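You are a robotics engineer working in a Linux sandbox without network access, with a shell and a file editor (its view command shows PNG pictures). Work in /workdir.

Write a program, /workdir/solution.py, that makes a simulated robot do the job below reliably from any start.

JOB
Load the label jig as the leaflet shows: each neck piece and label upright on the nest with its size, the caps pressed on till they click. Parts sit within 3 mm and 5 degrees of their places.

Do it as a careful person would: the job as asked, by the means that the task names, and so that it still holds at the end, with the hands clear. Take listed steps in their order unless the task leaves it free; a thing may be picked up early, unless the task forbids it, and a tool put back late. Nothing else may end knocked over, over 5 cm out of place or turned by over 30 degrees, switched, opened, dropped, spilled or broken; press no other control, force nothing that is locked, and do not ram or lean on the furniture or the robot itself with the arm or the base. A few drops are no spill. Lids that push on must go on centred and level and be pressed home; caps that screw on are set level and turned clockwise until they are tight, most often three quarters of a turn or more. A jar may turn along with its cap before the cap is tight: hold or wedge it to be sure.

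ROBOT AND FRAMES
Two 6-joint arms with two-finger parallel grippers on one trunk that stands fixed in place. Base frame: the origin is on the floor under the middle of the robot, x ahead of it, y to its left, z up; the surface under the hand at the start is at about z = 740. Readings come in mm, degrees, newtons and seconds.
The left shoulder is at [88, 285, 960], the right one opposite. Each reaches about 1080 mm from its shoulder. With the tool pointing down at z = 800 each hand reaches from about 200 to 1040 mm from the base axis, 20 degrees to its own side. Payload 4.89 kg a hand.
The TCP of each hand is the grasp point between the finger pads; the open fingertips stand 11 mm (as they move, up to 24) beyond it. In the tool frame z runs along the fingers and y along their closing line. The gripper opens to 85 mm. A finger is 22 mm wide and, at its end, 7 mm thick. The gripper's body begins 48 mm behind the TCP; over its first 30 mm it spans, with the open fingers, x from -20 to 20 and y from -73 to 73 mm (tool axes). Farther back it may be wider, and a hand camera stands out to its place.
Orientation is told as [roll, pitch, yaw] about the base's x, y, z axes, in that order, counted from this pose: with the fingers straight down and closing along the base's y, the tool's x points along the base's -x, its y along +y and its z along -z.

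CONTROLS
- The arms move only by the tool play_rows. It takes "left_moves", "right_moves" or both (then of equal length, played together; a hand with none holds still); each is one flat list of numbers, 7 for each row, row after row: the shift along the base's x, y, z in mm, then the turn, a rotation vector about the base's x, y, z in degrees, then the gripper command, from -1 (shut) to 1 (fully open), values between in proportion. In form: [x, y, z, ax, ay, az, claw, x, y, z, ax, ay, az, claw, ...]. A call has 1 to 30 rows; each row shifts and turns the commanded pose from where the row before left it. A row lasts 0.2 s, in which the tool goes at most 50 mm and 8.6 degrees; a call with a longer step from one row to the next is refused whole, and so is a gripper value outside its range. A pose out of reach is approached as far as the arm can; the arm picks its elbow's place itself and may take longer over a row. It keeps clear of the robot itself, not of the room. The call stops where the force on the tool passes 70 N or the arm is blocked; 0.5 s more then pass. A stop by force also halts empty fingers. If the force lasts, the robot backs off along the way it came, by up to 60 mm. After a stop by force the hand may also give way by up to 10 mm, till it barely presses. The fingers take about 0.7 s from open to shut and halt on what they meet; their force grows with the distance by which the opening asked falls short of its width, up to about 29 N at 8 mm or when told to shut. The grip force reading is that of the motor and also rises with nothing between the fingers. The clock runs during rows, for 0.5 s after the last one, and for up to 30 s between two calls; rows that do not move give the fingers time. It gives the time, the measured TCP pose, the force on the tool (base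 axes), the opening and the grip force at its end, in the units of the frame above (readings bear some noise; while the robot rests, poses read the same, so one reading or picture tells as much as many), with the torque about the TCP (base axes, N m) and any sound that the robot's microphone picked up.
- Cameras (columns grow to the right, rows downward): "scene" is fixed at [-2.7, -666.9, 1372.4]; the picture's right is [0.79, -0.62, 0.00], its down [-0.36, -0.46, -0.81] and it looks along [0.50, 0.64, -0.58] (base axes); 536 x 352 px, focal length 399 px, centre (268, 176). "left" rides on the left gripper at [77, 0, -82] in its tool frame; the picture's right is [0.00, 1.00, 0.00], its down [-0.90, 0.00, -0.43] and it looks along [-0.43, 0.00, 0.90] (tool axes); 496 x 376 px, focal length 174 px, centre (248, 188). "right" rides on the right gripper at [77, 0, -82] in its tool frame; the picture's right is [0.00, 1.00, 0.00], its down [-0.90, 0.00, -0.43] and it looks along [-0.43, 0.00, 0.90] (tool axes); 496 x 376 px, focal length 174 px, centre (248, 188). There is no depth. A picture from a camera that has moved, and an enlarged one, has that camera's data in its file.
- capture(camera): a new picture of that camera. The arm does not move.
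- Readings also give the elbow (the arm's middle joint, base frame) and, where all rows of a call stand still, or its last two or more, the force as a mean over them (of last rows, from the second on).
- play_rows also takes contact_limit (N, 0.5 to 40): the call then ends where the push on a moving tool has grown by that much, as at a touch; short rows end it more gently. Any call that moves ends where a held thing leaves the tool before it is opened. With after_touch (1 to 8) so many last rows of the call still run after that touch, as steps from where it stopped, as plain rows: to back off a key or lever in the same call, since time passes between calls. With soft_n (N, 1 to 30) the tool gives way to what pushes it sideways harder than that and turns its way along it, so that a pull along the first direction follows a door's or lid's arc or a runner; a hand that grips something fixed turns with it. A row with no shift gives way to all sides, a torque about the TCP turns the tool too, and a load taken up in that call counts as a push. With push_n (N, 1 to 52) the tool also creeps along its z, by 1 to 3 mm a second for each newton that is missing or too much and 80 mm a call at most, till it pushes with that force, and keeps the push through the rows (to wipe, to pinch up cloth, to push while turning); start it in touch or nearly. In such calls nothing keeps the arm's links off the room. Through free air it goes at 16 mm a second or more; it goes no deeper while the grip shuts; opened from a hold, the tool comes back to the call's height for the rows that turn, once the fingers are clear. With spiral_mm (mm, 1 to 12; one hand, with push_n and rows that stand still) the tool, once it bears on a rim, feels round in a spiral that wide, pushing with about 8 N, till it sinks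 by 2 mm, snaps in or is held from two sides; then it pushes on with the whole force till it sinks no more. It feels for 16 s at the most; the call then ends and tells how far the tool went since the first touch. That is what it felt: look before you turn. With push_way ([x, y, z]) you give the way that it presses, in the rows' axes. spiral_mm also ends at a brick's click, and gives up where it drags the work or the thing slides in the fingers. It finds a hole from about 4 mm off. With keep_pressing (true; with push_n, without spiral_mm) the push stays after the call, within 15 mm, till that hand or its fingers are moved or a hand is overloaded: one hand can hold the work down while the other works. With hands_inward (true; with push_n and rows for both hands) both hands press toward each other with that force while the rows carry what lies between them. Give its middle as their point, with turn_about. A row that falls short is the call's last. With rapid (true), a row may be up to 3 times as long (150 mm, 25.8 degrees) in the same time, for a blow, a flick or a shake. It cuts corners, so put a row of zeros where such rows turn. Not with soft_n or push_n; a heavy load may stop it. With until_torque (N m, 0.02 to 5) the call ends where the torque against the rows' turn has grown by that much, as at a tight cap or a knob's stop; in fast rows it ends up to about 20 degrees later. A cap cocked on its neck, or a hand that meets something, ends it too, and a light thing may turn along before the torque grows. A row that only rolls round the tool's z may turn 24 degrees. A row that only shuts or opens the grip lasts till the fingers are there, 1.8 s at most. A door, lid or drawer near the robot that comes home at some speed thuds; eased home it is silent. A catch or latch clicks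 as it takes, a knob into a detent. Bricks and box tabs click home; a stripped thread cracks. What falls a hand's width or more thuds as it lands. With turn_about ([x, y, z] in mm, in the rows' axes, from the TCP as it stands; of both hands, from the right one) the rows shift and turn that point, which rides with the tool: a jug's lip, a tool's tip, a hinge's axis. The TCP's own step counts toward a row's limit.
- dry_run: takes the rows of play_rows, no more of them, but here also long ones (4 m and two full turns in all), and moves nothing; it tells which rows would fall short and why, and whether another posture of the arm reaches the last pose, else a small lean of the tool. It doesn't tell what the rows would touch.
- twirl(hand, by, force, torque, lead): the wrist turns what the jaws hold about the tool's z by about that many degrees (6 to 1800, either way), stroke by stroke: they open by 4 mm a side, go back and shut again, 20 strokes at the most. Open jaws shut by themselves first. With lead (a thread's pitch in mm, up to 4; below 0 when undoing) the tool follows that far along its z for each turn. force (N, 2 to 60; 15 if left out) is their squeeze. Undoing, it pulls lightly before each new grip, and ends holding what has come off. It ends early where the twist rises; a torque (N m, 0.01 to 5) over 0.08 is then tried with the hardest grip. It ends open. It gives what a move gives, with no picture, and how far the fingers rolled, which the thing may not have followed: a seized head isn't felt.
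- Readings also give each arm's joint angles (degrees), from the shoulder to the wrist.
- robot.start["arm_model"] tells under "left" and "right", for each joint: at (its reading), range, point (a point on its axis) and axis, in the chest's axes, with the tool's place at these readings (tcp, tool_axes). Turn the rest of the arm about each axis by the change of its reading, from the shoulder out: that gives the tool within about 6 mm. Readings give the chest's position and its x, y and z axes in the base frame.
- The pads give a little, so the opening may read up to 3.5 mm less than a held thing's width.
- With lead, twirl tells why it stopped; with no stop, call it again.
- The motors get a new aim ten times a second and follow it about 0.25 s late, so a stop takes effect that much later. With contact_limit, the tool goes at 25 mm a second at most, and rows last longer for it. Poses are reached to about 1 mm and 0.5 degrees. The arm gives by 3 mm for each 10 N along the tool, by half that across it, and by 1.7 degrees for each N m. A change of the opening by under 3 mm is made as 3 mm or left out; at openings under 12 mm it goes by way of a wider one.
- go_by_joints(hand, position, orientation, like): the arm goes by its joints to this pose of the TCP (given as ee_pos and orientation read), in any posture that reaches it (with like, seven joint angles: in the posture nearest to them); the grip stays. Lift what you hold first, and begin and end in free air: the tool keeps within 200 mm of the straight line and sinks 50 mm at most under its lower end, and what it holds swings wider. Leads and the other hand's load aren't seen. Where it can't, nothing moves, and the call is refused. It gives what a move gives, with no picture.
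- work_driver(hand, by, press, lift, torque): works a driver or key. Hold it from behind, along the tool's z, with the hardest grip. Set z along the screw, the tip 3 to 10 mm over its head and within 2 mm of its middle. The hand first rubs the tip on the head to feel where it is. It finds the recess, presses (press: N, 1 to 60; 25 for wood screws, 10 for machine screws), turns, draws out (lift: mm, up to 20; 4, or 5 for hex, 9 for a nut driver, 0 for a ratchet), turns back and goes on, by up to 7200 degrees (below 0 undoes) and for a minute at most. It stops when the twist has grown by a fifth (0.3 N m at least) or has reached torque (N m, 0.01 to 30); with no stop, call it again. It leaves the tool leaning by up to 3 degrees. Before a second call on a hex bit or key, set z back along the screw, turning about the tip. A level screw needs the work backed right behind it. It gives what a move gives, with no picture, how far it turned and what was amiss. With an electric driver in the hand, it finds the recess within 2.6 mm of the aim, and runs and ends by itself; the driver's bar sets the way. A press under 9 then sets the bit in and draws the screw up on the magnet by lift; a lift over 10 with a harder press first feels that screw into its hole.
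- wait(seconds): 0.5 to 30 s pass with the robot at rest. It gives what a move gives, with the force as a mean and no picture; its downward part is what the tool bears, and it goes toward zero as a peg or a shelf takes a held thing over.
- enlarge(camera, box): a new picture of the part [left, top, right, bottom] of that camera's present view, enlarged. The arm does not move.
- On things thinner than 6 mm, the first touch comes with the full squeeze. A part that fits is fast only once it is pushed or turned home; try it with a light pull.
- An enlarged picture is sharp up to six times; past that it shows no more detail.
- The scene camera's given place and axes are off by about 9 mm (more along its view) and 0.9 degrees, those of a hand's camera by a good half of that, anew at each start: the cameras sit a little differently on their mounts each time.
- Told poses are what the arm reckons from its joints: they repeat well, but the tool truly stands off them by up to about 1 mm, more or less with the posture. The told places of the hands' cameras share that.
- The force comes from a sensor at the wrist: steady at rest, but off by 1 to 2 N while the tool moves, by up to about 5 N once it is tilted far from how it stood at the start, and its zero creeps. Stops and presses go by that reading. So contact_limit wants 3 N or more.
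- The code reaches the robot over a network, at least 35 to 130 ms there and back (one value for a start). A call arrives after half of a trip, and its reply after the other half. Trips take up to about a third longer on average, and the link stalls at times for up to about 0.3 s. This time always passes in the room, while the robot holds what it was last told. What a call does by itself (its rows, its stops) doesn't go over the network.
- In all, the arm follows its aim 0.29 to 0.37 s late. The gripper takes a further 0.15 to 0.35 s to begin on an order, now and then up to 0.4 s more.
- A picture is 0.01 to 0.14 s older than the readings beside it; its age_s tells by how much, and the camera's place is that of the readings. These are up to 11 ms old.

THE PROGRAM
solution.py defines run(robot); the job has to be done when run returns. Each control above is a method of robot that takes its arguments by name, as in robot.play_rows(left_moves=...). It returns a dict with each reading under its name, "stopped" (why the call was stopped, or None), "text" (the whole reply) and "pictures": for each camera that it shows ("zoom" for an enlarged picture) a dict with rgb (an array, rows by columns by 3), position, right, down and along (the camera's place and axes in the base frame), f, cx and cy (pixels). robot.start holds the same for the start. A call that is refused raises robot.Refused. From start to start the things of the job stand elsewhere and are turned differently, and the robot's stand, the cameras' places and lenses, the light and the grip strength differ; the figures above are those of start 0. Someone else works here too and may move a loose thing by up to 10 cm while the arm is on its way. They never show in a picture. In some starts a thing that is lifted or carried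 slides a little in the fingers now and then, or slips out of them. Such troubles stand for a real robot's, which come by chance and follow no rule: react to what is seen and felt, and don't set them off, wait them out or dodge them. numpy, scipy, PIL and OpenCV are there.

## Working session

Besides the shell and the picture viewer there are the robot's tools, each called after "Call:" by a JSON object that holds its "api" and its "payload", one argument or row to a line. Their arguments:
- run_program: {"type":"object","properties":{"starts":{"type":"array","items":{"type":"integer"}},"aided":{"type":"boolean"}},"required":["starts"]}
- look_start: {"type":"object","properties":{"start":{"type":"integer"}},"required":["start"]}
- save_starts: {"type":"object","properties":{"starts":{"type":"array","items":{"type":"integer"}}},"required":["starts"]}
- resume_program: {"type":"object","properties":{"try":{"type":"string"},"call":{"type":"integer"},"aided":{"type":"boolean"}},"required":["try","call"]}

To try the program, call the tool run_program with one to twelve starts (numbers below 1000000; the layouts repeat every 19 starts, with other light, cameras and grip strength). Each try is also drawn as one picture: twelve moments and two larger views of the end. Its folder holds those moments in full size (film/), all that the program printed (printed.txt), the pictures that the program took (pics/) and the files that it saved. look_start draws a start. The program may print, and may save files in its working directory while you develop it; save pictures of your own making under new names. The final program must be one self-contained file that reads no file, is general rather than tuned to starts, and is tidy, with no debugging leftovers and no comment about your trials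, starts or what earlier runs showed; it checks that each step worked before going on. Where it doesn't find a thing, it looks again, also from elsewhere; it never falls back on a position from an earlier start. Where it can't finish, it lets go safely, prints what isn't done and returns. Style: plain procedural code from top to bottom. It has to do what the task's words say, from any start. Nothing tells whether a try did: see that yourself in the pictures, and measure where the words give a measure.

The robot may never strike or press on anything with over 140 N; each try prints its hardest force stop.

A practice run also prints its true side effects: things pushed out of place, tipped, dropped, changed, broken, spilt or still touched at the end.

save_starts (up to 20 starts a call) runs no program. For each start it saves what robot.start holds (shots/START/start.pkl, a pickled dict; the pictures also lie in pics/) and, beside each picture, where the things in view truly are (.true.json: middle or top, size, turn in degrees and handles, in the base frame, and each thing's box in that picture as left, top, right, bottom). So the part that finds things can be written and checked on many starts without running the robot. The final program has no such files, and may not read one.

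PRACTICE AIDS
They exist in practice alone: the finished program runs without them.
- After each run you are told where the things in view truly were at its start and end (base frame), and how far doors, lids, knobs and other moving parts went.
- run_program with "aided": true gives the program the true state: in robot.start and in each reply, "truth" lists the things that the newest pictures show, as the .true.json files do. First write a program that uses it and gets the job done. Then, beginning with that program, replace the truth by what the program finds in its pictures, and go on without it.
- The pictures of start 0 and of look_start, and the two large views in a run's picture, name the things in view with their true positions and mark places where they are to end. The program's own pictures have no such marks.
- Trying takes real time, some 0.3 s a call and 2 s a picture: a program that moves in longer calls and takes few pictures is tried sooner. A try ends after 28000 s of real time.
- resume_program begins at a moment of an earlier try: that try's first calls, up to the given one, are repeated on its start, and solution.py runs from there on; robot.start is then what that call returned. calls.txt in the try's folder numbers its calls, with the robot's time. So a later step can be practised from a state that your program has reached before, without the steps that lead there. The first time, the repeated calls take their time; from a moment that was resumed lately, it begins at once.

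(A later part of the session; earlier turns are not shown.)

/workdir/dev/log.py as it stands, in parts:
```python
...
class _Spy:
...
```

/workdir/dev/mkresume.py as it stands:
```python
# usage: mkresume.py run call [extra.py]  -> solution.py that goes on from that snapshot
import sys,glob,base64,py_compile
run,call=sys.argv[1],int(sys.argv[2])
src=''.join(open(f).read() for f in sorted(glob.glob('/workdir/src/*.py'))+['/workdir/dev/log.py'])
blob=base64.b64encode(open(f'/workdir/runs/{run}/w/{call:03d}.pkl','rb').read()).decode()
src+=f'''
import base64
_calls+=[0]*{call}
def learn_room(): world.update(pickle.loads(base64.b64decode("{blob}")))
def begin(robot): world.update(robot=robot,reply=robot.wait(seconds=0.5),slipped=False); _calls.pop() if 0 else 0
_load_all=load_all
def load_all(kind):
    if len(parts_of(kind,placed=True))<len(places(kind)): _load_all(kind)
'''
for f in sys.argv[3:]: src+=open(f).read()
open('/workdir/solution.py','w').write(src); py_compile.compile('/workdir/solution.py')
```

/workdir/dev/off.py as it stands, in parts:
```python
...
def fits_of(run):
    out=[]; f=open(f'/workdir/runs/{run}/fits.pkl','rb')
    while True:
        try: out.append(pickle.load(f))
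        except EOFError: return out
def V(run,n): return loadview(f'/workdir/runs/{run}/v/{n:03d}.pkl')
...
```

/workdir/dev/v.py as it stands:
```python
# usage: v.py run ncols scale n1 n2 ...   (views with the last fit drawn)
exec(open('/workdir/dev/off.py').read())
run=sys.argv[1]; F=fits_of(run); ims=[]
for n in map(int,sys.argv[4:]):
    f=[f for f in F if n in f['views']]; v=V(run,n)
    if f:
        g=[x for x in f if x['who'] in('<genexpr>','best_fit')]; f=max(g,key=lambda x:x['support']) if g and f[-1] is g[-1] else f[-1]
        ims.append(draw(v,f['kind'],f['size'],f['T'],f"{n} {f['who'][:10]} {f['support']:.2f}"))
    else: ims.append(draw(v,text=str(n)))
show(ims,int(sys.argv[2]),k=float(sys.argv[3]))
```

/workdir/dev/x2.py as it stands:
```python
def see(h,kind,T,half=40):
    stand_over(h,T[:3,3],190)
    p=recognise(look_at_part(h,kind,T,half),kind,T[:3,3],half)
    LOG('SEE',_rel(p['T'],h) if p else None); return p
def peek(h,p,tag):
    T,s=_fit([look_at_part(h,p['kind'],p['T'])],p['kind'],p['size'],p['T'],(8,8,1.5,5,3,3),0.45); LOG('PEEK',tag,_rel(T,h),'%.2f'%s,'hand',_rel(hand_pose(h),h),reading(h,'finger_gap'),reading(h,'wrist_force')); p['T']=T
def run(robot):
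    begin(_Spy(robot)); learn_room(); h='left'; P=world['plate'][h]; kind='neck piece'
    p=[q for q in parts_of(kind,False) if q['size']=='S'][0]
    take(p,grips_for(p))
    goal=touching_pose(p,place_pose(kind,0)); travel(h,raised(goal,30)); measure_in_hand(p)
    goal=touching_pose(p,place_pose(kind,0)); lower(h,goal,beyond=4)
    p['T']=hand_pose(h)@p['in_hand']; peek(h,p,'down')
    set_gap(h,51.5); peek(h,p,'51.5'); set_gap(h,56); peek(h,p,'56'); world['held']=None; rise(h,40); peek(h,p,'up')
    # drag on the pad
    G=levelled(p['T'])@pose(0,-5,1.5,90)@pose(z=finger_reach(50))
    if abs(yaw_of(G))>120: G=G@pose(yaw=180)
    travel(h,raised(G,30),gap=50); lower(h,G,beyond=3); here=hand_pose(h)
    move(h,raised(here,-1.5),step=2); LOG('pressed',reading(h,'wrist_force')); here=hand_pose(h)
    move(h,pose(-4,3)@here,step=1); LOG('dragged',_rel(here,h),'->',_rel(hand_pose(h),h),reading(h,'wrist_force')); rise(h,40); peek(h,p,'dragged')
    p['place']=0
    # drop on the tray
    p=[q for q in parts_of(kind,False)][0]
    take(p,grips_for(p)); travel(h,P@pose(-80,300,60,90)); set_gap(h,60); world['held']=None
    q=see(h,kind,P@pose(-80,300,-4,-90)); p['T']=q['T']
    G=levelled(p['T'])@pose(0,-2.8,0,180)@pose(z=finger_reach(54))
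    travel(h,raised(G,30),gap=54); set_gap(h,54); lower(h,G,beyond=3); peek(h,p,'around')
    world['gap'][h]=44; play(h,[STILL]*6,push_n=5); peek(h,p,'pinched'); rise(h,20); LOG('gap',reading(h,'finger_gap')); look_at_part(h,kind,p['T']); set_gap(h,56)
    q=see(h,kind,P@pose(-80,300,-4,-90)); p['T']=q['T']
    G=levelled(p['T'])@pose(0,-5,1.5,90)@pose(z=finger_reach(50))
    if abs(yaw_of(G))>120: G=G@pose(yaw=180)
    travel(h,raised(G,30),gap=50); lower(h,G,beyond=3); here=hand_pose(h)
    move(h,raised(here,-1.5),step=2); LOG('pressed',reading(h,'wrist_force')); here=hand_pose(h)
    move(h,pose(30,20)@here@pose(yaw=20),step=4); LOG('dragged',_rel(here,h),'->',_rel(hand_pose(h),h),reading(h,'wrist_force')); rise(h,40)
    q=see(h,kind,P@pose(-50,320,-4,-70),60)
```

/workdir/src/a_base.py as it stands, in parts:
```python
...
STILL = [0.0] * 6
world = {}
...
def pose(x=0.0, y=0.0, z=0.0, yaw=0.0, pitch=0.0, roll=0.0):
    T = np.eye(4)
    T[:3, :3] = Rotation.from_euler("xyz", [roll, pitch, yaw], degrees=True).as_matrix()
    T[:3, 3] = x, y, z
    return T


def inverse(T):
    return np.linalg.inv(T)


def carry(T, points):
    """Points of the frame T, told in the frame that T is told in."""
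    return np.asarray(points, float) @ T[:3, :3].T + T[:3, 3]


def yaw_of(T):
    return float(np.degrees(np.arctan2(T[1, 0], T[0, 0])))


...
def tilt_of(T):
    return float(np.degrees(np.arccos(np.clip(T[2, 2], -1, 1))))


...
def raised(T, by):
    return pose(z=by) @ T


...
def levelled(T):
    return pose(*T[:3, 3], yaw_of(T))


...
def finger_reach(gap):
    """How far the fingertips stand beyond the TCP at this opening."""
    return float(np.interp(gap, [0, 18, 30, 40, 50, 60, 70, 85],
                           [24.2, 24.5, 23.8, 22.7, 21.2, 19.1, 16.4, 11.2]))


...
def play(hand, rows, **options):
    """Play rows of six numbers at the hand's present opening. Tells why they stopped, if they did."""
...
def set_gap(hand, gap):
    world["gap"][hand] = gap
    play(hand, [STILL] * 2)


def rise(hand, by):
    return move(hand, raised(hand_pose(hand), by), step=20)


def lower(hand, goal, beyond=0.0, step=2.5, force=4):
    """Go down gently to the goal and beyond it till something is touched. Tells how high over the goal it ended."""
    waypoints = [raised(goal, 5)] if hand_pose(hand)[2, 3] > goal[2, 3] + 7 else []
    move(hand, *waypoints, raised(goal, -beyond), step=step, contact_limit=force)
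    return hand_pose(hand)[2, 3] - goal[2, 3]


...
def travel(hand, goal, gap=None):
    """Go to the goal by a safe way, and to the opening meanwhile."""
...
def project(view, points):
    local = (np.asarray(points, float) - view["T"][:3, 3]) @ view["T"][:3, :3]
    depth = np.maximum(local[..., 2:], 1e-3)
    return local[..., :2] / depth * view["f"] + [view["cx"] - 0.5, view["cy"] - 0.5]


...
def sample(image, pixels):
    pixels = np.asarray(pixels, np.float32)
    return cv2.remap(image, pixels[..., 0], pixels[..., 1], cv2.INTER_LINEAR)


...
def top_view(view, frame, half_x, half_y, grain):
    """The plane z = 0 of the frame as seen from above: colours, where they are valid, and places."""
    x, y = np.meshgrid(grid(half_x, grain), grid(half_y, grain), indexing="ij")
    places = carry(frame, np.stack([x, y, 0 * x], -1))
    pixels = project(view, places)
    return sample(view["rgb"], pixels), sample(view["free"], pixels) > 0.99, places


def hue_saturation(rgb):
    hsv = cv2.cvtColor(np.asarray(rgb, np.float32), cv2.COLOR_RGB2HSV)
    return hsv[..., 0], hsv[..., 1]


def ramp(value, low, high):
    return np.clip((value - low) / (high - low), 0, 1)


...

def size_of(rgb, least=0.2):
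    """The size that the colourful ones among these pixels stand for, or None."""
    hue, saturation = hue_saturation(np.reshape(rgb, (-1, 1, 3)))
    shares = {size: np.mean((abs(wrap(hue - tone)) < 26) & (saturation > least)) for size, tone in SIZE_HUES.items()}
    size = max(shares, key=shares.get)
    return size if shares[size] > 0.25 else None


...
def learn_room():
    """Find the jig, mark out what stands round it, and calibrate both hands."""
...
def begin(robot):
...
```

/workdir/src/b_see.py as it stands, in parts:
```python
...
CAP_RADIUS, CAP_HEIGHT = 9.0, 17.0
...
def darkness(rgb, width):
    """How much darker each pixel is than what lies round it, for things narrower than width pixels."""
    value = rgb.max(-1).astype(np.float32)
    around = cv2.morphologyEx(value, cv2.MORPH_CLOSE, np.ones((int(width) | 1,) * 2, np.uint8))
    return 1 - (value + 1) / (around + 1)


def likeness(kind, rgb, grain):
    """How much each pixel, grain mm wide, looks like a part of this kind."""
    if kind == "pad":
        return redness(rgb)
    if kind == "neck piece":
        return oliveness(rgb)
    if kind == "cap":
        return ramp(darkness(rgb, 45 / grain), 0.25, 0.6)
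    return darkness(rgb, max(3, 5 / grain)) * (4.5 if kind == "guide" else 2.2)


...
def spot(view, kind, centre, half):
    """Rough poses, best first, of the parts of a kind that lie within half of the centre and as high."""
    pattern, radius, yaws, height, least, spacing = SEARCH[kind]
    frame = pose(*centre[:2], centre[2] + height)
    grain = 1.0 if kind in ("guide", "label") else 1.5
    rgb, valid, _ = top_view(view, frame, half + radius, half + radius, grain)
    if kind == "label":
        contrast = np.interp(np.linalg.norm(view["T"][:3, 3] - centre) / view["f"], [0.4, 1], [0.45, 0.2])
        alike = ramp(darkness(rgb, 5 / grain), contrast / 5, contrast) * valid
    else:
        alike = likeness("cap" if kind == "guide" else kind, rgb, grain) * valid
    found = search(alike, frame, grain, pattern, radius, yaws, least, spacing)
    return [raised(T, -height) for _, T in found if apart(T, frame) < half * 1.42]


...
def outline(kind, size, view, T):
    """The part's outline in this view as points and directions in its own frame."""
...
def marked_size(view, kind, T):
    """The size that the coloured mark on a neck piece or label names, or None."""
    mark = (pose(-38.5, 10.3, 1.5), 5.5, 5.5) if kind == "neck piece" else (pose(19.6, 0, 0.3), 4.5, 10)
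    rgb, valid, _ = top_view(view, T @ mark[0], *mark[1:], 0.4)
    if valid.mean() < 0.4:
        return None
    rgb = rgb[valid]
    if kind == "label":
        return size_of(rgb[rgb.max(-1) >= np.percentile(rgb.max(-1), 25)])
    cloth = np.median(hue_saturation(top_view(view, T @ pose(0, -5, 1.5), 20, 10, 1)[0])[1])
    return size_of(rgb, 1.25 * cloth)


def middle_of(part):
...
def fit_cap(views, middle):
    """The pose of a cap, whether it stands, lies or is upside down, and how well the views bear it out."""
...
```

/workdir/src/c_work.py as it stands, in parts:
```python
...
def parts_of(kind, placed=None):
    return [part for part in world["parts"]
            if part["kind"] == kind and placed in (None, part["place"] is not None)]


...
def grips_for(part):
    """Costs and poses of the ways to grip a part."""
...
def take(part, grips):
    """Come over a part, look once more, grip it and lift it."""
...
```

Call:
{"api": "resume_program", "payload": {
  "try": "022_start7",
  "call": 200
}}

```text
start 7: the program crashed; ended at 267 s after 40 calls; force stops 0; side effects: none; picture: runs/023_start7/film.png
truly, at the start (base frame, mm): label jig plate middle [545.0, -100.0, 757.0], turned -90.0 degrees; silicone pad middle [468.0, 264.0, 752.0], turned -90.0 degrees; small neck piece middle [635.0, 127.0, 756.0], turned -90.0 degrees; small neck label middle [485.0, -297.0, 755.0], turned -90.0 degrees; silicone pad middle [468.0, 126.0, 752.0], turned -90.0 degrees; medium neck piece middle [552.0, 127.0, 756.0], turned -90.0 degrees; medium neck label middle [625.0, -297.0, 755.0], turned -90.0 degrees; silicone pad middle [358.0, 284.0, 752.0], turned 30.0 degrees; large neck piece middle [635.0, 263.0, 756.0], turned -90.0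 degrees; large neck label middle [415.0, -297.0, 755.0], turned -90.0 degrees; silicone pad middle [382.0, 126.0, 752.0], turned -90.0 degrees; extra large neck piece middle [552.0, 263.0, 756.0], turned -90.0 degrees; extra large neck label middle [555.0, -297.0, 755.0], turned -90.0 degrees; window guide middle [510.0, -425.0, 765.0], turned 0.0 degrees; window guide middle [510.0, -500.0, 765.0], turned 0.0 degrees; clamp cap middle [685.0, -397.0, 748.0], turned -8.0 degrees
truly, at the end (base frame, mm): label jig plate middle [507.0, -90.0, 757.0], turned -91.0 degrees; silicone pad middle [470.0, -29.0, 756.0], turned -91.0 degrees; small neck piece middle [555.0, -28.0, 761.0], turned -91.0 degrees; small neck label middle [485.0, -297.0, 755.0], turned -90.0 degrees; silicone pad middle [559.0, -30.0, 756.0], turned -91.0 degrees; medium neck piece middle [558.0, -150.0, 761.0], turned -91.0 degrees; medium neck label middle [625.0, -297.0, 755.0], turned -90.0 degrees; silicone pad middle [468.0, -149.0, 756.0], turned 89.0 degrees; large neck piece middle [635.0, 263.0, 756.0], turned -90.0 degrees; large neck label middle [415.0, -297.0, 755.0], turned -90.0 degrees; silicone pad middle [558.0, -150.0, 756.0], turned -91.0 degrees; extra large neck piece middle [440.0, 209.0, 749.0], turned 93.0 degrees; extra large neck label middle [555.0, -297.0, 755.0], turned -90.0 degrees; window guide middle [510.0, -425.0, 765.0], turned 0.0 degrees; window guide middle [510.0, -500.0, 765.0], turned 0.0 degrees; clamp cap middle [685.0, -397.0, 748.0], turned -8.0 degrees
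Traceback (most recent call last):
  File "solution.py", line 1373, in run
    q=see(h,kind,P@pose(-80,300,-4,-90)); p['T']=q['T']
                                                 ~^^^^^
TypeError: 'NoneType' object is not subscriptable
```

```bash
cd /workdir && cut -c1-200 runs/023_start7/log.txt; ls runs/023_start7/v; python3 dev/v.py 023_start7 4 0.6 $(ls runs/023_start7/v | sed 's/.pkl//;s/^0*//')
```

```text
 211.3 take ('neck piece', 'S') call 201
 214.3    fit look_again [1] neck piece S | 125.2 218.8 3.2 -89.4 -0.3 0.0 | d -0.5 -0.6 0.5 -0.1 -0.0 -0.2 | s 0.93
 217.6    lower 122.4 218.8 21.4 90.6 -0.0 0.0 -> -0.4 err -0.1 -0.5 -0.4 0.1 0.1 -0.1 [-0.2, 0.2, 0.3] [-0.03, 0.0, -0.02] 
 219.7    gap 44 48.4 19.8
 223.3    fit measure_in_hand [2] neck piece S | 52.1 60.0 41.5 -89.7 0.1 0.4 | d 0.0 0.0 0.2 0.2 0.1 0.6 | s 0.96
 227.0    lower 49.8 59.8 29.7 89.9 -0.1 0.5 -> -0.2 err 0.1 0.1 -0.3 -0.2 0.1 -0.0 [0.3, -0.9, 0.6] [0.08, 0.02, 0.0] stopped in row 14 (left hand):
 227.0 PEEK down 52.1 60.3 11.7 -90.3 -0.2 0.1 1.00 hand 49.7 59.9 29.5 89.7 0.0 0.5 48.4 [0.3, -0.9, 0.6]
 228.5    gap 51.5 51.6 0.1
 228.5 PEEK 51.5 50.4 60.1 8.8 -90.6 -1.0 0.3 0.92 hand 49.7 60.0 29.5 89.7 -0.0 0.6 51.6 [0.2, -0.4, -0.1]
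 230.2    gap 56 56.4 0.0
 230.2 PEEK 56 50.5 60.3 8.2 -90.3 -0.5 0.1 0.94 hand 49.7 60.0 29.5 89.7 0.0 0.5 56.4 [0.1, -0.6, -0.1]
 231.7 PEEK up 50.0 60.3 8.3 -90.3 -0.5 -0.1 0.94 hand 49.5 60.2 69.5 89.7 0.0 0.5 56.4 [-0.1, -0.8, -0.8]
 239.5    lower 45.0 60.3 31.0 -0.3 -0.0 0.0 -> -0.5 err 0.4 -0.6 -0.5 -0.0 -0.2 0.1 [0.2, 0.1, 0.9] [-0.02, 0.06, -0.01] stopped in row 15 (left hand):
 240.7 pressed [-0.1, 0.5, 4.3]
 242.6 dragged 45.5 59.5 30.3 -0.3 -0.2 0.1 -> 41.6 62.5 30.5 -0.2 -0.3 0.1 [1.1, -2.3, 2.7]
 243.9 PEEK dragged 47.2 63.0 8.0 -90.3 -0.2 0.1 1.00 hand 41.4 62.9 68.9 -0.3 -0.2 0.2 50.4 [0.0, -1.2, -0.9]
 243.9 take ('neck piece', 'XL') call 226
 248.1    fit look_again [8] neck piece XL | 41.1 353.3 3.2 -89.2 0.1 -0.0 | d 0.5 0.2 0.1 0.0 0.1 0.1 | s 0.93
 251.4    lower 38.3 353.3 21.4 -89.2 -0.0 0.0 -> -0.3 err -0.2 0.7 -0.3 -0.3 -0.1 -0.1 [0.0, -0.6, 0.3] [0.07, 0.0, -0.01] 
 253.6    gap 44 48.4 19.7
 262.7    gap 60 60.5 0.2
 266.5    best [9] neck piece None | -70.9 299.4 -3.2 94.2 -0.1 0.2 | d 1.0 1.3 0.8 -1.5 -0.1 0.2 | s 0.67
 266.5 SEE None
001.pkl
002.pkl
003.pkl
004.pkl
005.pkl
006.pkl
007.pkl
008.pkl
009.pkl
```

View /workdir/m1.png

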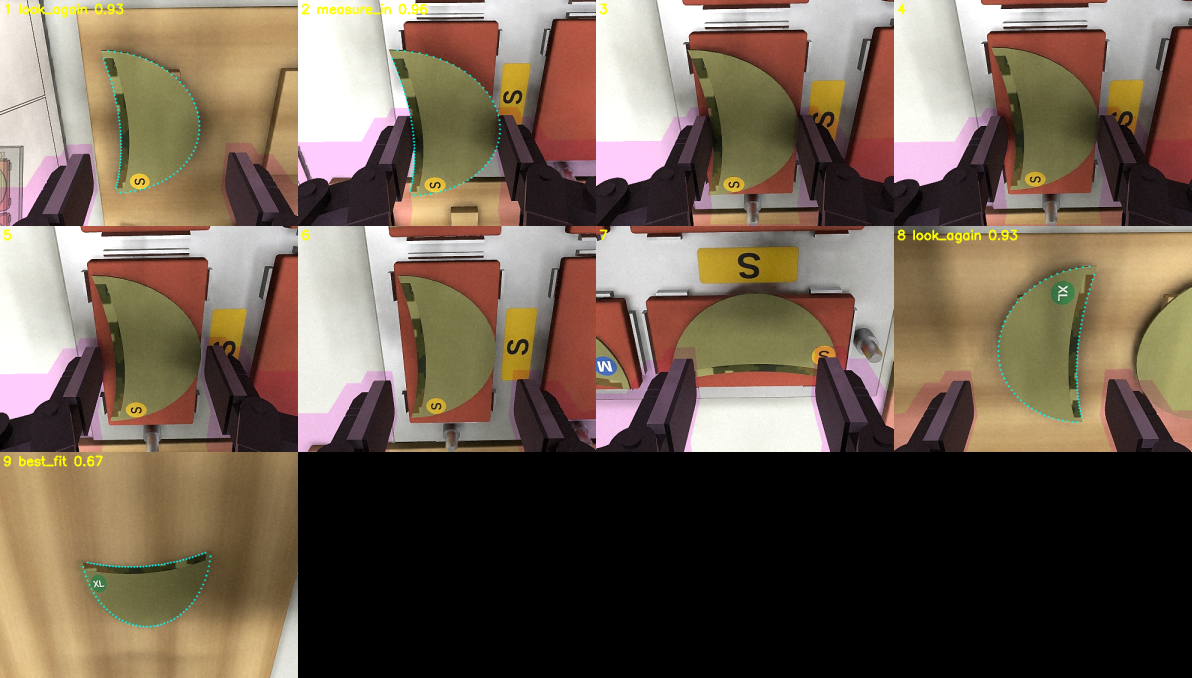

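```bash
cd /workdir
cat > dev/t7.py <<'E'
exec(open('/workdir/dev/off.py').read())
import os
rows={}
for run in sorted(glob.glob('/workdir/runs/02[23]_*')):
    run=run.split('/')[-1]
    for f in fits_of(run):
        if f['kind']=='neck piece' and ((f['size'] and f['support']>.85 and f['who'] in('recognise','look_again')) or (run.startswith('023') and f['views']==[9] and f['support']>.6)):
            v=V(run,f['views'][0]); T=f['T']
            rgb,valid,_=top_view(v,T@pose(-38.5,10.3,1.5),5.5,5.5,.4)
            if valid.mean()<.5: continue
            h,s=hue_saturation(rgb); ch,cs=hue_saturation(top_view(v,T@pose(0,-5,1.5),20,10,1)[0])
            rows.setdefault(f['size'],[]).append((np.median(h[valid]),np.median(s[valid]),np.median(ch),np.median(cs),marked_size(v,'neck piece',T)==f['size']))
for k,r in rows.items():
    r=np.array(r); print(k,len(r),'min',r.min(0).round(2),'max',r.max(0).round(2))
E
python3 dev/t7.py
```

```text
M 22 min [220.02   0.31  55.95   0.37   1.  ] max [222.38   0.49  57.29   0.41   1.  ]
XL 26 min [120.88   0.4   55.79   0.36   0.  ] max [128.79   0.48  58.41   0.41   1.  ]
S 25 min [45.22  0.7  55.9   0.36  1.  ] max [46.71  0.76 58.01  0.4   1.  ]
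L 34 min [ 4.64  0.64 56.21  0.36  1.  ] max [ 6.15  0.69 58.29  0.39  1.  ]
None 5 min [121.37   0.41  56.05   0.4    1.  ] max [124.6    0.45  56.12   0.4    1.  ]
```

```bash
cd /workdir && python3 - <<'E'
p='src/b_see.py'; s=open(p).read()
s=s.replace('''    cloth = np.median(hue_saturation(top_view(view, T @ pose(0, -5, 1.5), 20, 10, 1)[0])[1])
    return size_of(rgb, 1.25 * cloth)
''','''    cloth = np.median(hue_saturation(top_view(view, T @ pose(0, -5, 1.5), 20, 10, 1)[0])[1])
    hue, saturation = hue_saturation(rgb[:, None])
    return size_of(np.where((abs(hue - 55) < 35) & (saturation < 1.35 * cloth), 128, rgb))
''')
open(p,'w').write(s)
p='src/a_base.py'; s=open(p).read()
s=s.replace('def size_of(rgb, least=0.2):','def size_of(rgb):').replace('(saturation > least))','(saturation > 0.2))')
open(p,'w').write(s)
s=open('dev/x2.py').read()
i=s.index('def see'); j=s.index('def run')
open('dev/xlib.py','w').write(s[i:j])
open('dev/x2.py','w').write('''
def run(robot):
    begin(_Spy(robot)); learn_room(); h='left'; P=world['plate'][h]; kind='neck piece'
    p=[q for q in parts_of(kind,False) if q['size']=='S'][0]
    take(p,grips_for(p)); travel(h,P@pose(-80,300,60,90)); set_gap(h,60); world['held']=None
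    for push in (0,4,10):
        q=see(h,kind,P@pose(-80,300,-4,-90)); p['T']=q['T']
        G=levelled(p['T'])@pose(0,-2.8,0,180)@pose(z=finger_reach(53))
        if abs(yaw_of(G))>120: G=G@pose(yaw=180)
        travel(h,raised(G,30),gap=53); set_gap(h,53); lower(h,G,beyond=3); peek(h,p,'around')
        world['gap'][h]=44
        if push: play(h,[STILL]*7,push_n=push)
        else: set_gap(h,44)
        peek(h,p,'pinched'); rise(h,20); peek(h,dict(p,T=raised(p['T'],19)),'lifted'); set_gap(h,56)
''')
E
python3 dev/t7.py; python3 dev/mkresume.py 022_start7 200 dev/xlib.py dev/x2.py
```

```text
M 22 min [220.02   0.31  55.95   0.37   1.  ] max [222.38   0.49  57.29   0.41   1.  ]
XL 26 min [120.88   0.4   55.79   0.36   1.  ] max [128.79   0.48  58.41   0.41   1.  ]
S 25 min [45.22  0.7  55.9   0.36  1.  ] max [46.71  0.76 58.01  0.4   1.  ]
L 34 min [ 4.64  0.64 56.21  0.36  1.  ] max [ 6.15  0.69 58.29  0.39  1.  ]
None 5 min [121.37   0.41  56.05   0.4    0.  ] max [124.6    0.45  56.12   0.4    0.  ]
```

Call:
{"api": "resume_program", "payload": {
  "try": "022_start7",
  "call": 200
}}

```text
start 7: the program ran to its end; ended at 281 s after 53 calls; force stops 0; side effects: none; picture: runs/024_start7/film.png
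truly, at the start (base frame, mm): label jig plate middle [545.0, -100.0, 757.0], turned -90.0 degrees; silicone pad middle [468.0, 264.0, 752.0], turned -90.0 degrees; small neck piece middle [635.0, 127.0, 756.0], turned -90.0 degrees; small neck label middle [485.0, -297.0, 755.0], turned -90.0 degrees; silicone pad middle [468.0, 126.0, 752.0], turned -90.0 degrees; medium neck piece middle [552.0, 127.0, 756.0], turned -90.0 degrees; medium neck label middle [625.0, -297.0, 755.0], turned -90.0 degrees; silicone pad middle [358.0, 284.0, 752.0], turned 30.0 degrees; large neck piece middle [635.0, 263.0, 756.0], turned -90.0 degrees; large neck label middle [415.0, -297.0, 755.0], turned -90.0 degrees; silicone pad middle [382.0, 126.0, 752.0], turned -90.0 degrees; extra large neck piece middle [552.0, 263.0, 756.0], turned -90.0 degrees; extra large neck label middle [555.0, -297.0, 755.0], turned -90.0 degrees; window guide middle [510.0, -425.0, 765.0], turned 0.0 degrees; window guide middle [510.0, -500.0, 765.0], turned 0.0 degrees; clamp cap middle [685.0, -397.0, 748.0], turned -8.0 degrees
truly, at the end (base frame, mm): label jig plate middle [507.0, -90.0, 757.0], turned -91.0 degrees; silicone pad middle [470.0, -29.0, 756.0], turned -91.0 degrees; small neck piece middle [426.0, 211.0, 749.0], turned -91.0 degrees; small neck label middle [485.0, -297.0, 755.0], turned -90.0 degrees; silicone pad middle [559.0, -30.0, 756.0], turned -91.0 degrees; medium neck piece middle [558.0, -150.0, 761.0], turned -91.0 degrees; medium neck label middle [625.0, -297.0, 755.0], turned -90.0 degrees; silicone pad middle [468.0, -149.0, 756.0], turned 89.0 degrees; large neck piece middle [635.0, 263.0, 756.0], turned -90.0 degrees; large neck label middle [415.0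, -297.0, 755.0], turned -90.0 degrees; silicone pad middle [558.0, -150.0, 756.0], turned -91.0 degrees; extra large neck piece middle [552.0, 263.0, 756.0], turned -90.0 degrees; extra large neck label middle [555.0, -297.0, 755.0], turned -90.0 degrees; window guide middle [510.0, -425.0, 765.0], turned 0.0 degrees; window guide middle [510.0, -500.0, 765.0], turned 0.0 degrees; clamp cap middle [685.0, -397.0, 748.0], turned -8.0 degrees
```

```bash
cd /workdir && r=$(ls runs | tail -1); cut -c1-200 runs/$r/log.txt; python3 dev/v.py $r 5 0.55 $(ls runs/$r/v | sed 's/.pkl//;s/^0*//')
```

```text
 211.3 take ('neck piece', 'S') call 201
 214.3    fit look_again [1] neck piece S | 125.4 218.7 3.1 -89.4 -0.5 0.0 | d -0.3 -0.4 0.4 -0.1 -0.2 -0.3 | s 0.94
 217.6    lower 122.6 218.6 21.4 90.6 -0.0 0.0 -> -0.0 err 0.0 -0.4 -0.0 0.1 0.1 -0.1 [-0.2, 0.2, -0.2] [-0.02, 0.01, -0.02] 
 219.7    gap 44 48.4 19.4
 225.1    gap 60 60.5 0.1
 228.9    best [2] neck piece None | -87.2 301.2 -4.6 -90.4 0.2 -0.4 | d -1.3 0.3 -0.6 -1.1 0.2 -0.4 | s 0.60
 228.9    fit recognise [2] neck piece S | -87.4 300.5 -3.2 -90.3 -1.8 0.5 | d 0.7 -0.2 1.4 0.1 -1.9 0.9 | s 0.93
 228.9 SEE -87.4 300.5 -3.2 -90.3 -1.8 0.5
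 234.3    gap 53 53.2 0.0
 238.2    lower -90.2 300.5 17.4 89.7 -0.0 0.0 -> -1.0 err 0.5 -1.0 -1.0 0.2 -0.1 0.1 [0.0, -0.6, 0.1] [0.06, 0.02, 0.0] stopped in row 16 (left hand):
 238.2 PEEK around -87.8 299.7 -3.4 -90.4 -1.0 0.9 0.94 hand -89.3 301.0 16.4 89.9 -0.1 0.1 53.2 [0.0, -0.6, 0.1]
 240.1    gap 44 42.4 2.6
 240.1 PEEK pinched -87.0 299.7 -3.2 -90.5 -1.0 0.8 0.94 hand -89.2 301.0 19.6 89.9 -0.1 0.0 42.4 [-1.9, 0.3, 8.9]
 242.0 PEEK lifted -90.3 296.5 15.5 -92.1 -1.0 -1.0 0.46 hand -89.2 300.9 36.5 89.9 -0.1 0.1 44.9 [-0.1, -0.4, -0.8]
 243.7    gap 56 56.0 0.0
 247.5    best [6] neck piece None | -86.4 300.6 -4.7 -90.2 0.1 -0.3 | d -0.7 -0.4 -0.7 -0.9 0.1 -0.3 | s 0.56
 247.5    fit recognise [6] neck piece S | -86.7 300.2 -3.0 -90.3 -0.0 -0.2 | d 0.4 -0.3 1.7 -0.0 -0.1 0.1 | s 0.91
 247.5 SEE -86.7 300.2 -3.0 -90.3 -0.0 -0.2
 252.8    gap 53 52.8 0.0
 256.5    lower -89.5 300.2 17.5 89.7 -0.0 0.0 -> -1.1 err -0.2 -0.1 -1.1 0.2 0.0 0.2 [-0.4, -0.6, 0.1] [0.07, -0.03, 0.01] stopped in row 15 (left hand):
 256.5 PEEK around -87.0 299.8 -3.6 -90.3 -0.5 0.3 0.92 hand -89.3 300.0 16.4 89.9 0.0 0.2 52.8 [-0.4, -0.6, 0.1]
 259.2    play {'push_n': 4} None [] [421.8, 210.7, 771.0] [-1.3, 0.5, 4.8]
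 259.2 PEEK pinched -86.2 299.7 -3.6 -90.2 -0.6 0.6 0.94 hand -88.5 299.7 19.3 89.9 0.0 0.2 43.9 [-1.3, 0.5, 4.8]
 260.5 PEEK lifted -89.4 296.6 15.1 -91.9 -0.3 -1.0 0.45 hand -88.8 299.7 37.7 89.9 -0.0 0.3 43.9 [-0.3, -0.6, -0.5]
 262.2    gap 56 56.0 0.1
 266.0    best [10] neck piece None | -85.3 301.3 -4.7 -90.4 0.2 -0.3 | d -1.4 -0.7 -0.7 -1.1 0.2 -0.3 | s 0.61
 266.0    fit recognise [10] neck piece S | -85.5 300.0 -3.2 -90.1 0.3 0.3 | d 1.3 -0.3 1.5 0.3 0.2 0.6 | s 0.90
 266.0 SEE -85.5 300.0 -3.2 -90.1 0.3 0.3
 271.4    gap 53 52.8 0.0
 275.3    lower -88.3 300.0 17.3 89.9 -0.0 0.0 -> -0.9 err -0.3 -0.4 -0.9 -0.1 -0.1 -0.1 [-0.5, -0.6, 0.3] [0.06, -0.03, -0.01] stopped in row 16 (left hand):
 275.3 PEEK around -86.0 299.8 -3.5 -90.3 -0.7 0.5 0.93 hand -87.9 299.7 16.5 89.8 -0.1 -0.1 53.2 [-0.5, -0.6, 0.3]
 278.0    play {'push_n': 10} None [] [422.4, 210.6, 771.0] [-2.6, -0.2, 10.3]
 278.0 PEEK pinched -85.4 299.6 -3.3 -90.3 -0.7 0.5 0.94 hand -87.9 299.6 19.3 89.7 -0.1 -0.1 44.9 [-2.6, -0.2, 10.3]
 279.3 PEEK lifted -88.6 296.2 15.4 -91.9 -0.6 -1.5 0.45 hand -87.7 299.6 35.5 89.8 -0.1 -0.1 43.9 [0.0, -0.4, -0.5]
 281.0    gap 56 56.0 0.0
```

View /workdir/m1.png

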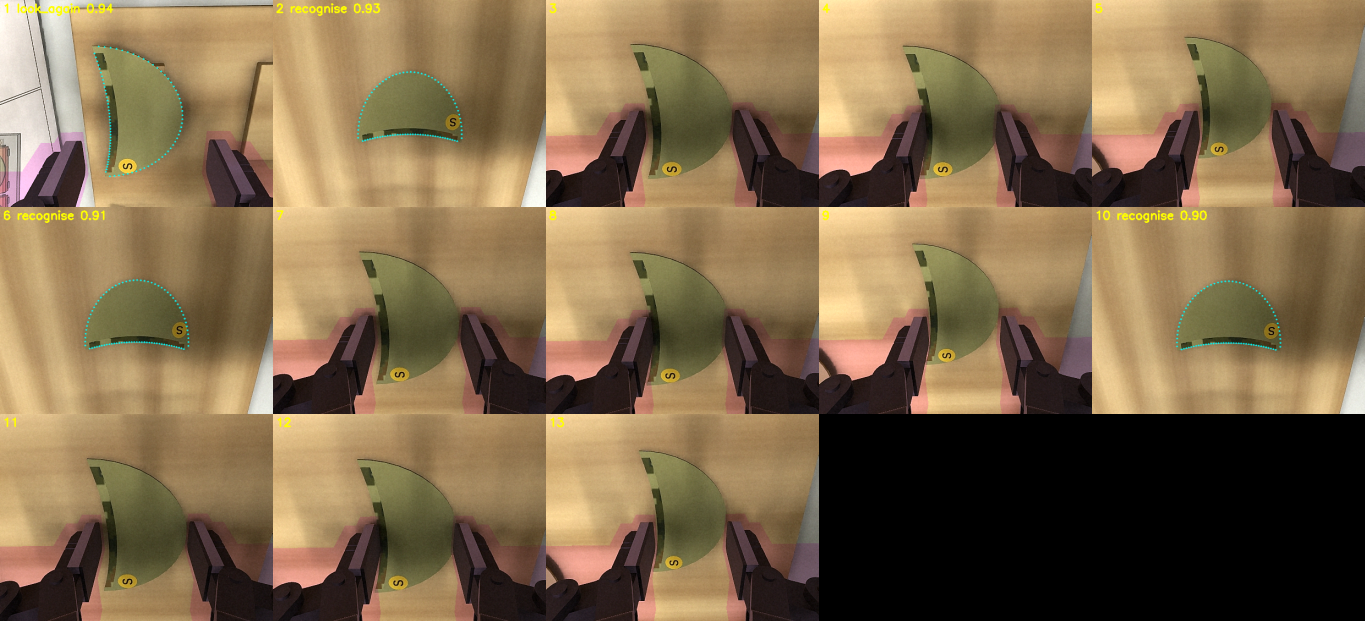

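```bash
cd /workdir
cp -r src src_022 && python3 - <<'E'
p='src/b_see.py'; s=open(p).read()
s=s.replace('''    if kind == "cap":
        return ramp(darkness(rgb, 45 / grain), 0.25, 0.6)
    return darkness''','''    if kind == "cap":
        return -np.log(rgb.max(-1) + 15)
    return darkness''')
s=s.replace('''    else:
        alike = likeness("cap" if kind == "guide" else kind, rgb, grain) * valid
''','''    elif kind in ("guide", "cap"):
        alike = ramp(darkness(rgb, 45 / grain), 0.25, 0.6) * ramp(np.ptp(rgb, axis=-1), 60, 30) * valid
    else:
        alike = likeness(kind, rgb, grain) * valid
''')
open(p,'w').write(s)
E
cat > dev/t8.py <<'E'
# caps offline: all examine triples and single-view recognitions
exec(open('/workdir/dev/off.py').read())
from multiprocessing import Pool
def interior(v,T):
    hull=project(v,carry(T,outline('cap',None,v,T)[0])); c=hull.mean(0)
    px=np.concatenate([c+(hull-c)*k for k in (.3,.55,.8)])[None]
    rgb=sample(v['rgb'],px); return np.median(hue_saturation(rgb)[1]),np.median(rgb.max(-1)),np.median(np.ptp(rgb,axis=-1))
def job(a):
    run,f=a; vs=[V(run,n) for n in f['views']]; mid=carry(f['T0'],[0,0,CAP_HEIGHT/2])
    T,s=fit_cap(vs,mid); P=vs[0]['plate']
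    return f"{run[4:]} {f['views']} old {f['best']:.2f} new {s:.2f} mid {np.round(carry(inverse(P)@T,[0,0,8.5]),1)} tilt {tilt_of(T):.0f} int {np.round(interior(vs[-1],T),2)}"
jobs=[]
for run in sorted(glob.glob('/workdir/runs/022_*')):
    run=run.split('/')[-1]; seen={}; keys=[]
    for f in fits_of(run):
        if f['who']=='<genexpr>' and f['kind']=='cap':
            k=tuple(f['views'])
            if k not in seen: seen[k]=f; f['best']=0
            seen[k]['best']=max(seen[k]['best'],f['support'])
    for k,f in seen.items():
        key=(len(k),*np.round(f['T0'][:2,3]/12))
        if key not in keys: keys.append(key); jobs.append((run,f))
if __name__=='__main__':
    with Pool(8) as p:
        for r in p.map(job,[j for j in jobs if len(j[1]['views'])==int(sys.argv[1])]): print(r)
E
nproc; time python3 dev/t8.py 3
```

```text
2
start0 [108, 109, 110] old 0.90 new 0.92 mid [ -24.9 -264.3    3.9] tilt 0 int [ 0.05 39.05  1.89]
start0 [115, 116, 117] old 0.82 new 0.92 mid [-125.7 -261.2    3.7] tilt 0 int [ 0.05 35.65  1.76]
start0 [122, 123, 124] old 0.76 new 0.86 mid [-198.7 -247.3    4.2] tilt 0 int [ 0.05 34.81  1.77]
start0 [175, 176, 177] old 0.36 new 0.37 mid [ 138.6 -219.3   18.4] tilt 89 int [ 0.09 25.74  2.07]
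start0 [204, 205, 206] old 0.33 new 0.29 mid [-16.9 104.4   2.7] tilt 90 int [ 0.53 93.67 49.21]
start10 [94, 95, 96] old 0.99 new 0.92 mid [ -24.8 -263.8    4.3] tilt 0 int [3.00e-02 4.83e+01 1.37e+00]
start10 [111, 112, 113] old 0.98 new 0.95 mid [  45.3 -263.7    3.9] tilt 0 int [2.000e-02 4.353e+01 1.090e+00]
start10 [118, 119, 120] old 0.88 new 0.93 mid [-133.7 -269.7    4.4] tilt 0 int [3.000e-02 4.921e+01 1.310e+00]
start10 [125, 126, 127] old 0.81 new 0.91 mid [ -97.  -306.5    4.3] tilt 0 int [2.000e-02 5.082e+01 1.180e+00]
start10 [132, 133, 134] old 0.88 new 0.76 mid [-219.7 -239.    -3.3] tilt 101 int [ 0.04 34.81  1.47]
start10 [136, 137, 138] old 0.80 new 0.97 mid [ -36.2 -350.4    4.2] tilt 95 int [3.00e-02 3.78e+01 1.18e+00]
start10 [140, 141, 142] old 0.82 new 0.89 mid [ -32.9 -347.3    4.2] tilt 0 int [3.000e-02 4.002e+01 1.170e+00]
start13 [101, 102, 103] old 0.96 new 0.90 mid [-179.9 -220.     4.1] tilt 0 int [ 0.05 41.25  2.19]
start13 [108, 109, 110] old 0.93 new 0.92 mid [-164.8 -264.1    4.2] tilt 0 int [ 0.05 39.57  1.93]
start13 [115, 116, 117] old 0.82 new 0.81 mid [-217.3 -271.9   -3.4] tilt 94 int [ 0.05 32.53  2.  ]
start13 [119, 120, 121] old 0.81 new 0.93 mid [ -36.8 -337.9    4.6] tilt 95 int [ 0.07 30.28  2.33]
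start13 [123, 124, 125] old 0.84 new 0.91 mid [ -36.  -336.     4.4] tilt 0 int [ 0.06 37.31  2.2 ]
start13 [143, 144, 145] old 0.87 new 0.90 mid [ 126.3 -329.     3.9] tilt 0 int [ 0.05 37.59  1.8 ]
start13 [150, 151, 152] old 0.78 new 0.84 mid [  59.9 -352.     4. ] tilt 0 int [ 0.06 38.53  2.23]
start14 [115, 116, 117] old 0.92 new 0.88 mid [-190.1 -164.9    4. ] tilt 0 int [4.00e-02 4.15e+01 1.56e+00]
start14 [122, 123, 124] old 0.89 new 0.91 mid [ -33. -268.    4.] tilt 0 int [ 0.04 39.33  1.56]
start14 [129, 130, 131] old 0.84 new 0.92 mid [ 121.  -279.2    4.1] tilt 0 int [ 0.04 37.08  1.47]
start14 [152, 153, 154] old 0.89 new 0.92 mid [  61.6 -266.8    4.1] tilt 0 int [ 0.04 39.35  1.54]
start15 [100, 101, 102] old 0.95 new 0.91 mid [-177.2 -231.     3.7] tilt 1 int [ 0.04 37.72  1.4 ]
start15 [107, 108, 109] old 0.89 new 0.90 mid [-231.6 -178.7   -2.5] tilt 180 int [ 0.04 32.52  1.13]
start15 [126, 127, 128] old 0.88 new 0.92 mid [ 151.2 -268.7   -3.4] tilt 95 int [ 0.07 26.67  1.62]
start15 [130, 131, 132] old 0.77 new 0.83 mid [ -51.1 -353.8    4.1] tilt 97 int [ 0.11 28.78  2.79]
start15 [134, 135, 136] old 0.76 new 0.81 mid [  -7.8 -348.4    4. ] tilt 1 int [ 0.04 34.9   1.58]
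start15 [141, 142, 143] old 0.96 new 0.90 mid [-165.  -264.2    3.9] tilt 0 int [3.000e-02 3.665e+01 1.340e+00]
start15 [148, 149, 150] old 0.87 new 0.85 mid [-229.2 -259.4   -2.8] tilt 180 int [3.000e-02 4.765e+01 1.160e+00]
start15 [156, 157, 158] old 0.82 new 0.91 mid [ -47.5 -378.1    4.2] tilt 96 int [ 0.09 27.72  2.03]
start2 [99, 100, 101] old 0.81 new 0.87 mid [ -26.9 -247.6    4. ] tilt 0 int [3.000e-02 3.968e+01 1.140e+00]
start2 [106, 107, 108] old 0.89 new 0.93 mid [ 125.  -221.9    4.2] tilt 0 int [2.000e-02 3.657e+01 9.600e-01]
start2 [113, 114, 115] old 0.84 new 0.89 mid [ -95.  -263.6    4.3] tilt 0 int [3.000e-02 4.549e+01 1.240e+00]
start2 [120, 121, 122] old 0.83 new 0.91 mid [-131.  -264.6    4.1] tilt 0 int [3.000e-02 4.144e+01 1.180e+00]
start6 [107, 108, 109] old 0.87 new 0.94 mid [ -75.9 -271.9    4. ] tilt 0 int [4.000e-02 4.833e+01 1.930e+00]
start6 [114, 115, 116] old 0.82 new 0.91 mid [ 107.  -272.9    4.2] tilt 0 int [ 0.05 33.02  1.66]
start6 [121, 122, 123] old 0.42 new 0.46 mid [-214.8 -255.8    2. ] tilt 92 int [ 0.05 31.22  1.59]
start6 [134, 135, 136] old 0.81 new 0.88 mid [-125.1 -265.9    4.3] tilt 0 int [ 0.04 39.82  1.7 ]
start8 [135, 136, 137] old 0.88 new 0.91 mid [ 128.8 -188.     4. ] tilt 0 int [ 0.14 30.75  4.23]
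start8 [142, 143, 144] old 0.85 new 0.86 mid [ -25.3 -263.8    4.3] tilt 0 int [ 0.09 40.87  3.88]
start8 [149, 150, 151] old 0.78 new 0.88 mid [-218.2 -257.4   -3. ] tilt 95 int [ 0.12 28.2   3.34]
start8 [153, 154, 155] old 0.75 new 0.84 mid [ -50.9 -347.7    4.7] tilt 95 int [ 0.16 27.86  4.6 ]
start8 [164, 165, 166] old 0.36 new 0.32 mid [ -17.8 -102.7    3.5] tilt 79 int [ 0.56 99.98 56.14]
real	0m22.026s
user	0m41.307s
sys	0m0.312s
```

```bash
cd /workdir && sed -i 's/^exec(open.*$/&\nnp.set_printoptions(suppress=True)/' dev/t8.py && time python3 dev/t8.py 1 | sed 's/  */ /g' | awk '{print}' | sort -t' ' -k6,6n | cut -c1-110 | tail -75
```

```text
start0 [91] old 0.34 new 0.35 mid [ 39.9 -462.5 12. ] tilt 87 int [ 0.11 89.51 9.78]
start6 [102] old 0.35 new 0.35 mid [ 226.5 -430.5 -1.6] tilt 88 int [ 0.6 18.64 12.06]
start6 [91] old 0.38 new 0.35 mid [ 42.1 -460.9 11.3] tilt 89 int [ 0.1 107.05 11.06]
start13 [92] old 0.43 new 0.36 mid [ 37.4 -460.1 15.9] tilt 89 int [ 0.12 103.23 12.19]
start14 [189] old 0.32 new 0.36 mid [ 7.9 -586.1 25.3] tilt 89 int [ 0.14 47.4 6.12]
start15 [92] old 0.40 new 0.38 mid [ 41.9 -464.1 7.9] tilt 90 int [ 0.12 91.23 11.18]
start2 [91] old 0.40 new 0.38 mid [-251.3 -187.2 2.1] tilt 89 int [ 0.07 29.48 2.02]
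start8 [286] old 0.30 new 0.38 mid [-248.9 75.8 23.3] tilt 84 int [ 0.05 44.56 2.2 ]
start14 [192] old 0.41 new 0.39 mid [-258.3 -391.4 -6. ] tilt 92 int [ 0.23 14.66 2.93]
start8 [100] old 0.60 new 0.40 mid [-235.8 -220.8 6.6] tilt 88 int [ 0.09 46.42 3.17]
start0 [162] old 0.56 new 0.41 mid [-253.5 -229.5 4.2] tilt 84 int [ 0.22 14.24 3.2 ]
start10 [102] old 0.40 new 0.41 mid [-262.6 -236. 7.6] tilt 88 int [ 0.13 20.58 2.47]
start14 [182] old 0.49 new 0.41 mid [-63.6 -18.1 34.6] tilt 88 int [ 0.54 106.11 57.58]
start14 [203] old 0.34 new 0.41 mid [ 209.8 -454.2 3.3] tilt 97 int [0.47 9.54 5.85]
start15 [93] old 0.35 new 0.41 mid [-250.2 -215. 8.1] tilt 81 int [ 0.23 17.22 3.82]
start2 [92] old 0.38 new 0.42 mid [-253.7 -154.4 1.9] tilt 90 int [ 0.2 17.52 3.44]
start0 [134] old 0.53 new 0.43 mid [-251.4 -230.4 1.8] tilt 94 int [ 0.21 16.26 3.63]
start6 [100] old 0.44 new 0.44 mid [ 15.6 -526.9 3.2] tilt 92 int [ 0.16 25.68 4.28]
start8 [104] old 0.46 new 0.44 mid [-252.9 -193. 6.2] tilt 86 int [ 0.43 14.95 6.31]
start13 [89] old 0.47 new 0.45 mid [-254.2 -192.6 -0.8] tilt 89 int [ 0.22 18.43 4.09]
start14 [150] old 0.52 new 0.46 mid [ 130. -526.4 5.9] tilt 90 int [ 0.17 37.02 6.28]
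start14 [113] old 0.54 new 0.47 mid [ 129.8 -526. 5.9] tilt 90 int [ 0.17 37.15 6.44]
start14 [99] old 0.29 new 0.48 mid [-264.9 -256.7 12.7] tilt 85 int [ 0.15 15.33 2.38]
start14 [186] old 0.46 new 0.49 mid [198.4 -3.1 15.2] tilt 104 int [ 0.11 70.11 9.53]
start14 [188] old 0.45 new 0.49 mid [-269.7 -403.2 -0.8] tilt 89 int [ 0.21 10.83 2.53]
start15 [112] old 0.74 new 0.49 mid [-231.3 -259.8 -14.4] tilt 86 int [ 0.04 35.92 1.2 ]
start8 [255] old 0.55 new 0.49 mid [ 128.8 -524.4 9. ] tilt 90 int [ 0.1 32.44 3.32]
start0 [103] old 0.54 new 0.51 mid [ 129.7 -524.9 8.5] tilt 90 int [ 0.18 35.31 6.68]
start14 [198] old 0.48 new 0.51 mid [ 13.8 -576.8 -17.9] tilt 88 int [ 0.13 37.45 4.8 ]
start14 [234] old 0.46 new 0.51 mid [-272.7 -403. -4.7] tilt 88 int [ 0.19 12.28 2.56]
start14 [181] old 0.56 new 0.54 mid [-66.1 90.5 48.7] tilt 85 int [ 0.58 100.55 57.91]
start15 [86] old 0.79 new 0.54 mid [-230.9 -181. -3.7] tilt 89 int [ 0.04 37.54 1.19]
start8 [240] old 0.46 new 0.54 mid [-250.4 -255.4 14.4] tilt 86 int [ 0.07 46.08 3.38]
start14 [231] old 0.57 new 0.55 mid [ 84.3 -212.4 4.5] tilt 100 int [ 0.15 65.77 4.03]
start14 [166] old 0.61 new 0.58 mid [-15. -98.8 -3. ] tilt 90 int [ 0.56 101.89 55.78]
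start8 [258] old 0.50 new 0.58 mid [-60.4 98.9 22.4] tilt 86 int [ 0.59 98.81 58.13]
start8 [106] old 0.66 new 0.63 mid [ -16.6 -101.1 1.6] tilt 89 int [ 0.58 99.12 56.22]
start0 [164] old 0.62 new 0.64 mid [ -13.5 -100.3 -5.6] tilt 73 int [ 0.56 90.78 50.88]
start0 [202] old 0.72 new 0.65 mid [-63.9 94.1 39. ] tilt 85 int [ 0.56 97.07 54.12]
start8 [259] old 0.69 new 0.65 mid [-24.3 98. 22.4] tilt 83 int [ 0.58 107.91 61.9 ]
start0 [153] old 0.72 new 0.67 mid [-18.5 104.3 6.4] tilt 93 int [ 0.56 110.98 61.21]
start14 [232] old 0.45 new 0.67 mid [ 197.1 -125.2 -2.2] tilt 81 int [ 0.1 63.42 6.15]
start15 [88] old 0.88 new 0.78 mid [-165.9 -263.4 -1.6] tilt 2 int [ 0.03 50.45 1.3 ]
start2 [88] old 0.82 new 0.78 mid [ -93.9 -263.1 -1.2] tilt 1 int [ 0.02 63.49 1.22]
start0 [100] old 0.63 new 0.79 mid [ 149.5 -217.4 -7.8] tilt 97 int [ 0.05 33.96 1.73]
start15 [113] old 0.87 new 0.79 mid [-166.2 -263.2 -1.6] tilt 2 int [ 0.03 48.54 1.39]
start13 [99] old 0.75 new 0.83 mid [ 127.7 -329.4 -0.6] tilt 1 int [ 0.05 40.88 2.02]
start0 [86] old 0.67 new 0.85 mid [-199.4 -246.8 0.5] tilt 1 int [ 0.03 51.26 1.82]
start6 [87] old 0.57 new 0.86 mid [-124.7 -265.2 -0.3] tilt 2 int [ 0.03 63.6 1.7 ]
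start13 [86] old 0.87 new 0.87 mid [-165.5 -263.1 -1.9] tilt 2 int [ 0.04 64.27 2.3 ]
start14 [107] old 0.71 new 0.88 mid [ 122.4 -278.7 -0.2] tilt 1 int [ 0.03 51.3 1.4 ]
start6 [99] old 0.74 new 0.88 mid [ 108.3 -272.5 0.1] tilt 1 int [ 0.03 60.72 1.93]
start0 [87] old 0.69 new 0.89 mid [-125.5 -260.4 -0.7] tilt 2 int [ 0.03 67.49 2.02]
start14 [95] old 0.92 new 0.89 mid [-190.3 -164.4 1.9] tilt 1 int [ 0.02 61.62 1.56]
start0 [85] old 0.89 new 0.90 mid [ -23.5 -264. 0.9] tilt 1 int [ 0.04 61.51 2.45]
start15 [87] old 0.97 new 0.90 mid [-177.6 -230.7 0.9] tilt 1 int [ 0.03 52.23 1.42]
start6 [86] old 0.85 new 0.90 mid [ -75.3 -271.7 0.3] tilt 1 int [ 0.03 61.51 1.61]
start13 [87] old 0.96 new 0.91 mid [-180.2 -219.2 0.8] tilt 1 int [ 0.04 63.56 2.31]
start2 [85] old 0.87 new 0.92 mid [ -25.8 -247.5 1.2] tilt 1 int [ 0.02 64.03 1.31]
start2 [98] old 0.90 new 0.92 mid [ 126.3 -220.9 0.9] tilt 1 int [ 0.02 59.6 1.36]
start6 [85] old 0.73 new 0.92 mid [-216. -255. -12.7] tilt 100 int [ 0.06 33.41 1.87]
start10 [101] old 0.69 new 0.93 mid [ -95.8 -306.8 -1.4] tilt 2 int [ 0.02 58.79 1.15]
start10 [85] old 0.77 new 0.93 mid [-221.3 -237.6 -10.1] tilt 100 int [ 0.04 36.6 1.27]
start14 [96] old 0.94 new 0.94 mid [ -31.8 -267.9 0.5] tilt 1 int [ 0.02 62.41 1.51]
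start8 [99] old 0.74 new 0.94 mid [-218.9 -256.8 -11.3] tilt 100 int [ 0.09 37.51 3.36]
start10 [87] old 0.99 new 0.95 mid [ -23.8 -263.5 0.9] tilt 1 int [ 0.02 73.14 1.69]
start13 [85] old 0.70 new 0.95 mid [-217.9 -271.4 -11.5] tilt 100 int [ 0.06 32.32 2.09]
start8 [101] old 1.00 new 0.95 mid [ -23.9 -263.4 1.2] tilt 1 int [ 0.04 64.75 3.03]
start13 [128] old 0.96 new 0.96 mid [ 67.7 -353.9 -10.7] tilt 79 int [ 0.06 38.96 2.57]
start14 [134] old 0.96 new 0.98 mid [ 64.1 -266.4 0.3] tilt 1 int [ 0.04 38.97 1.77]
start10 [86] old 1.00 new 0.99 mid [ 46.8 -263.5 0.9] tilt 1 int [ 0.03 49.19 1.55]
start8 [113] old 0.92 new 0.99 mid [ 129.8 -186.9 0.5] tilt 1 int [ 0.05 58.38 3.2 ]
start10 [88] old 0.97 new 1.00 mid [-133.7 -269.2 0.7] tilt 2 int [ 0.02 66.35 1.34]
start15 [98] old 1.00 new 1.00 mid [ 152.7 -268.5 -7.1] tilt 97 int [ 0.05 28.93 1.21]
start2 [87] old 0.80 new 1.00 mid [-130.6 -264.2 0.8] tilt 2 int [ 0.02 65.59 1.31]
real	0m31.741s
user	0m57.435s
sys	0m0.383s
```

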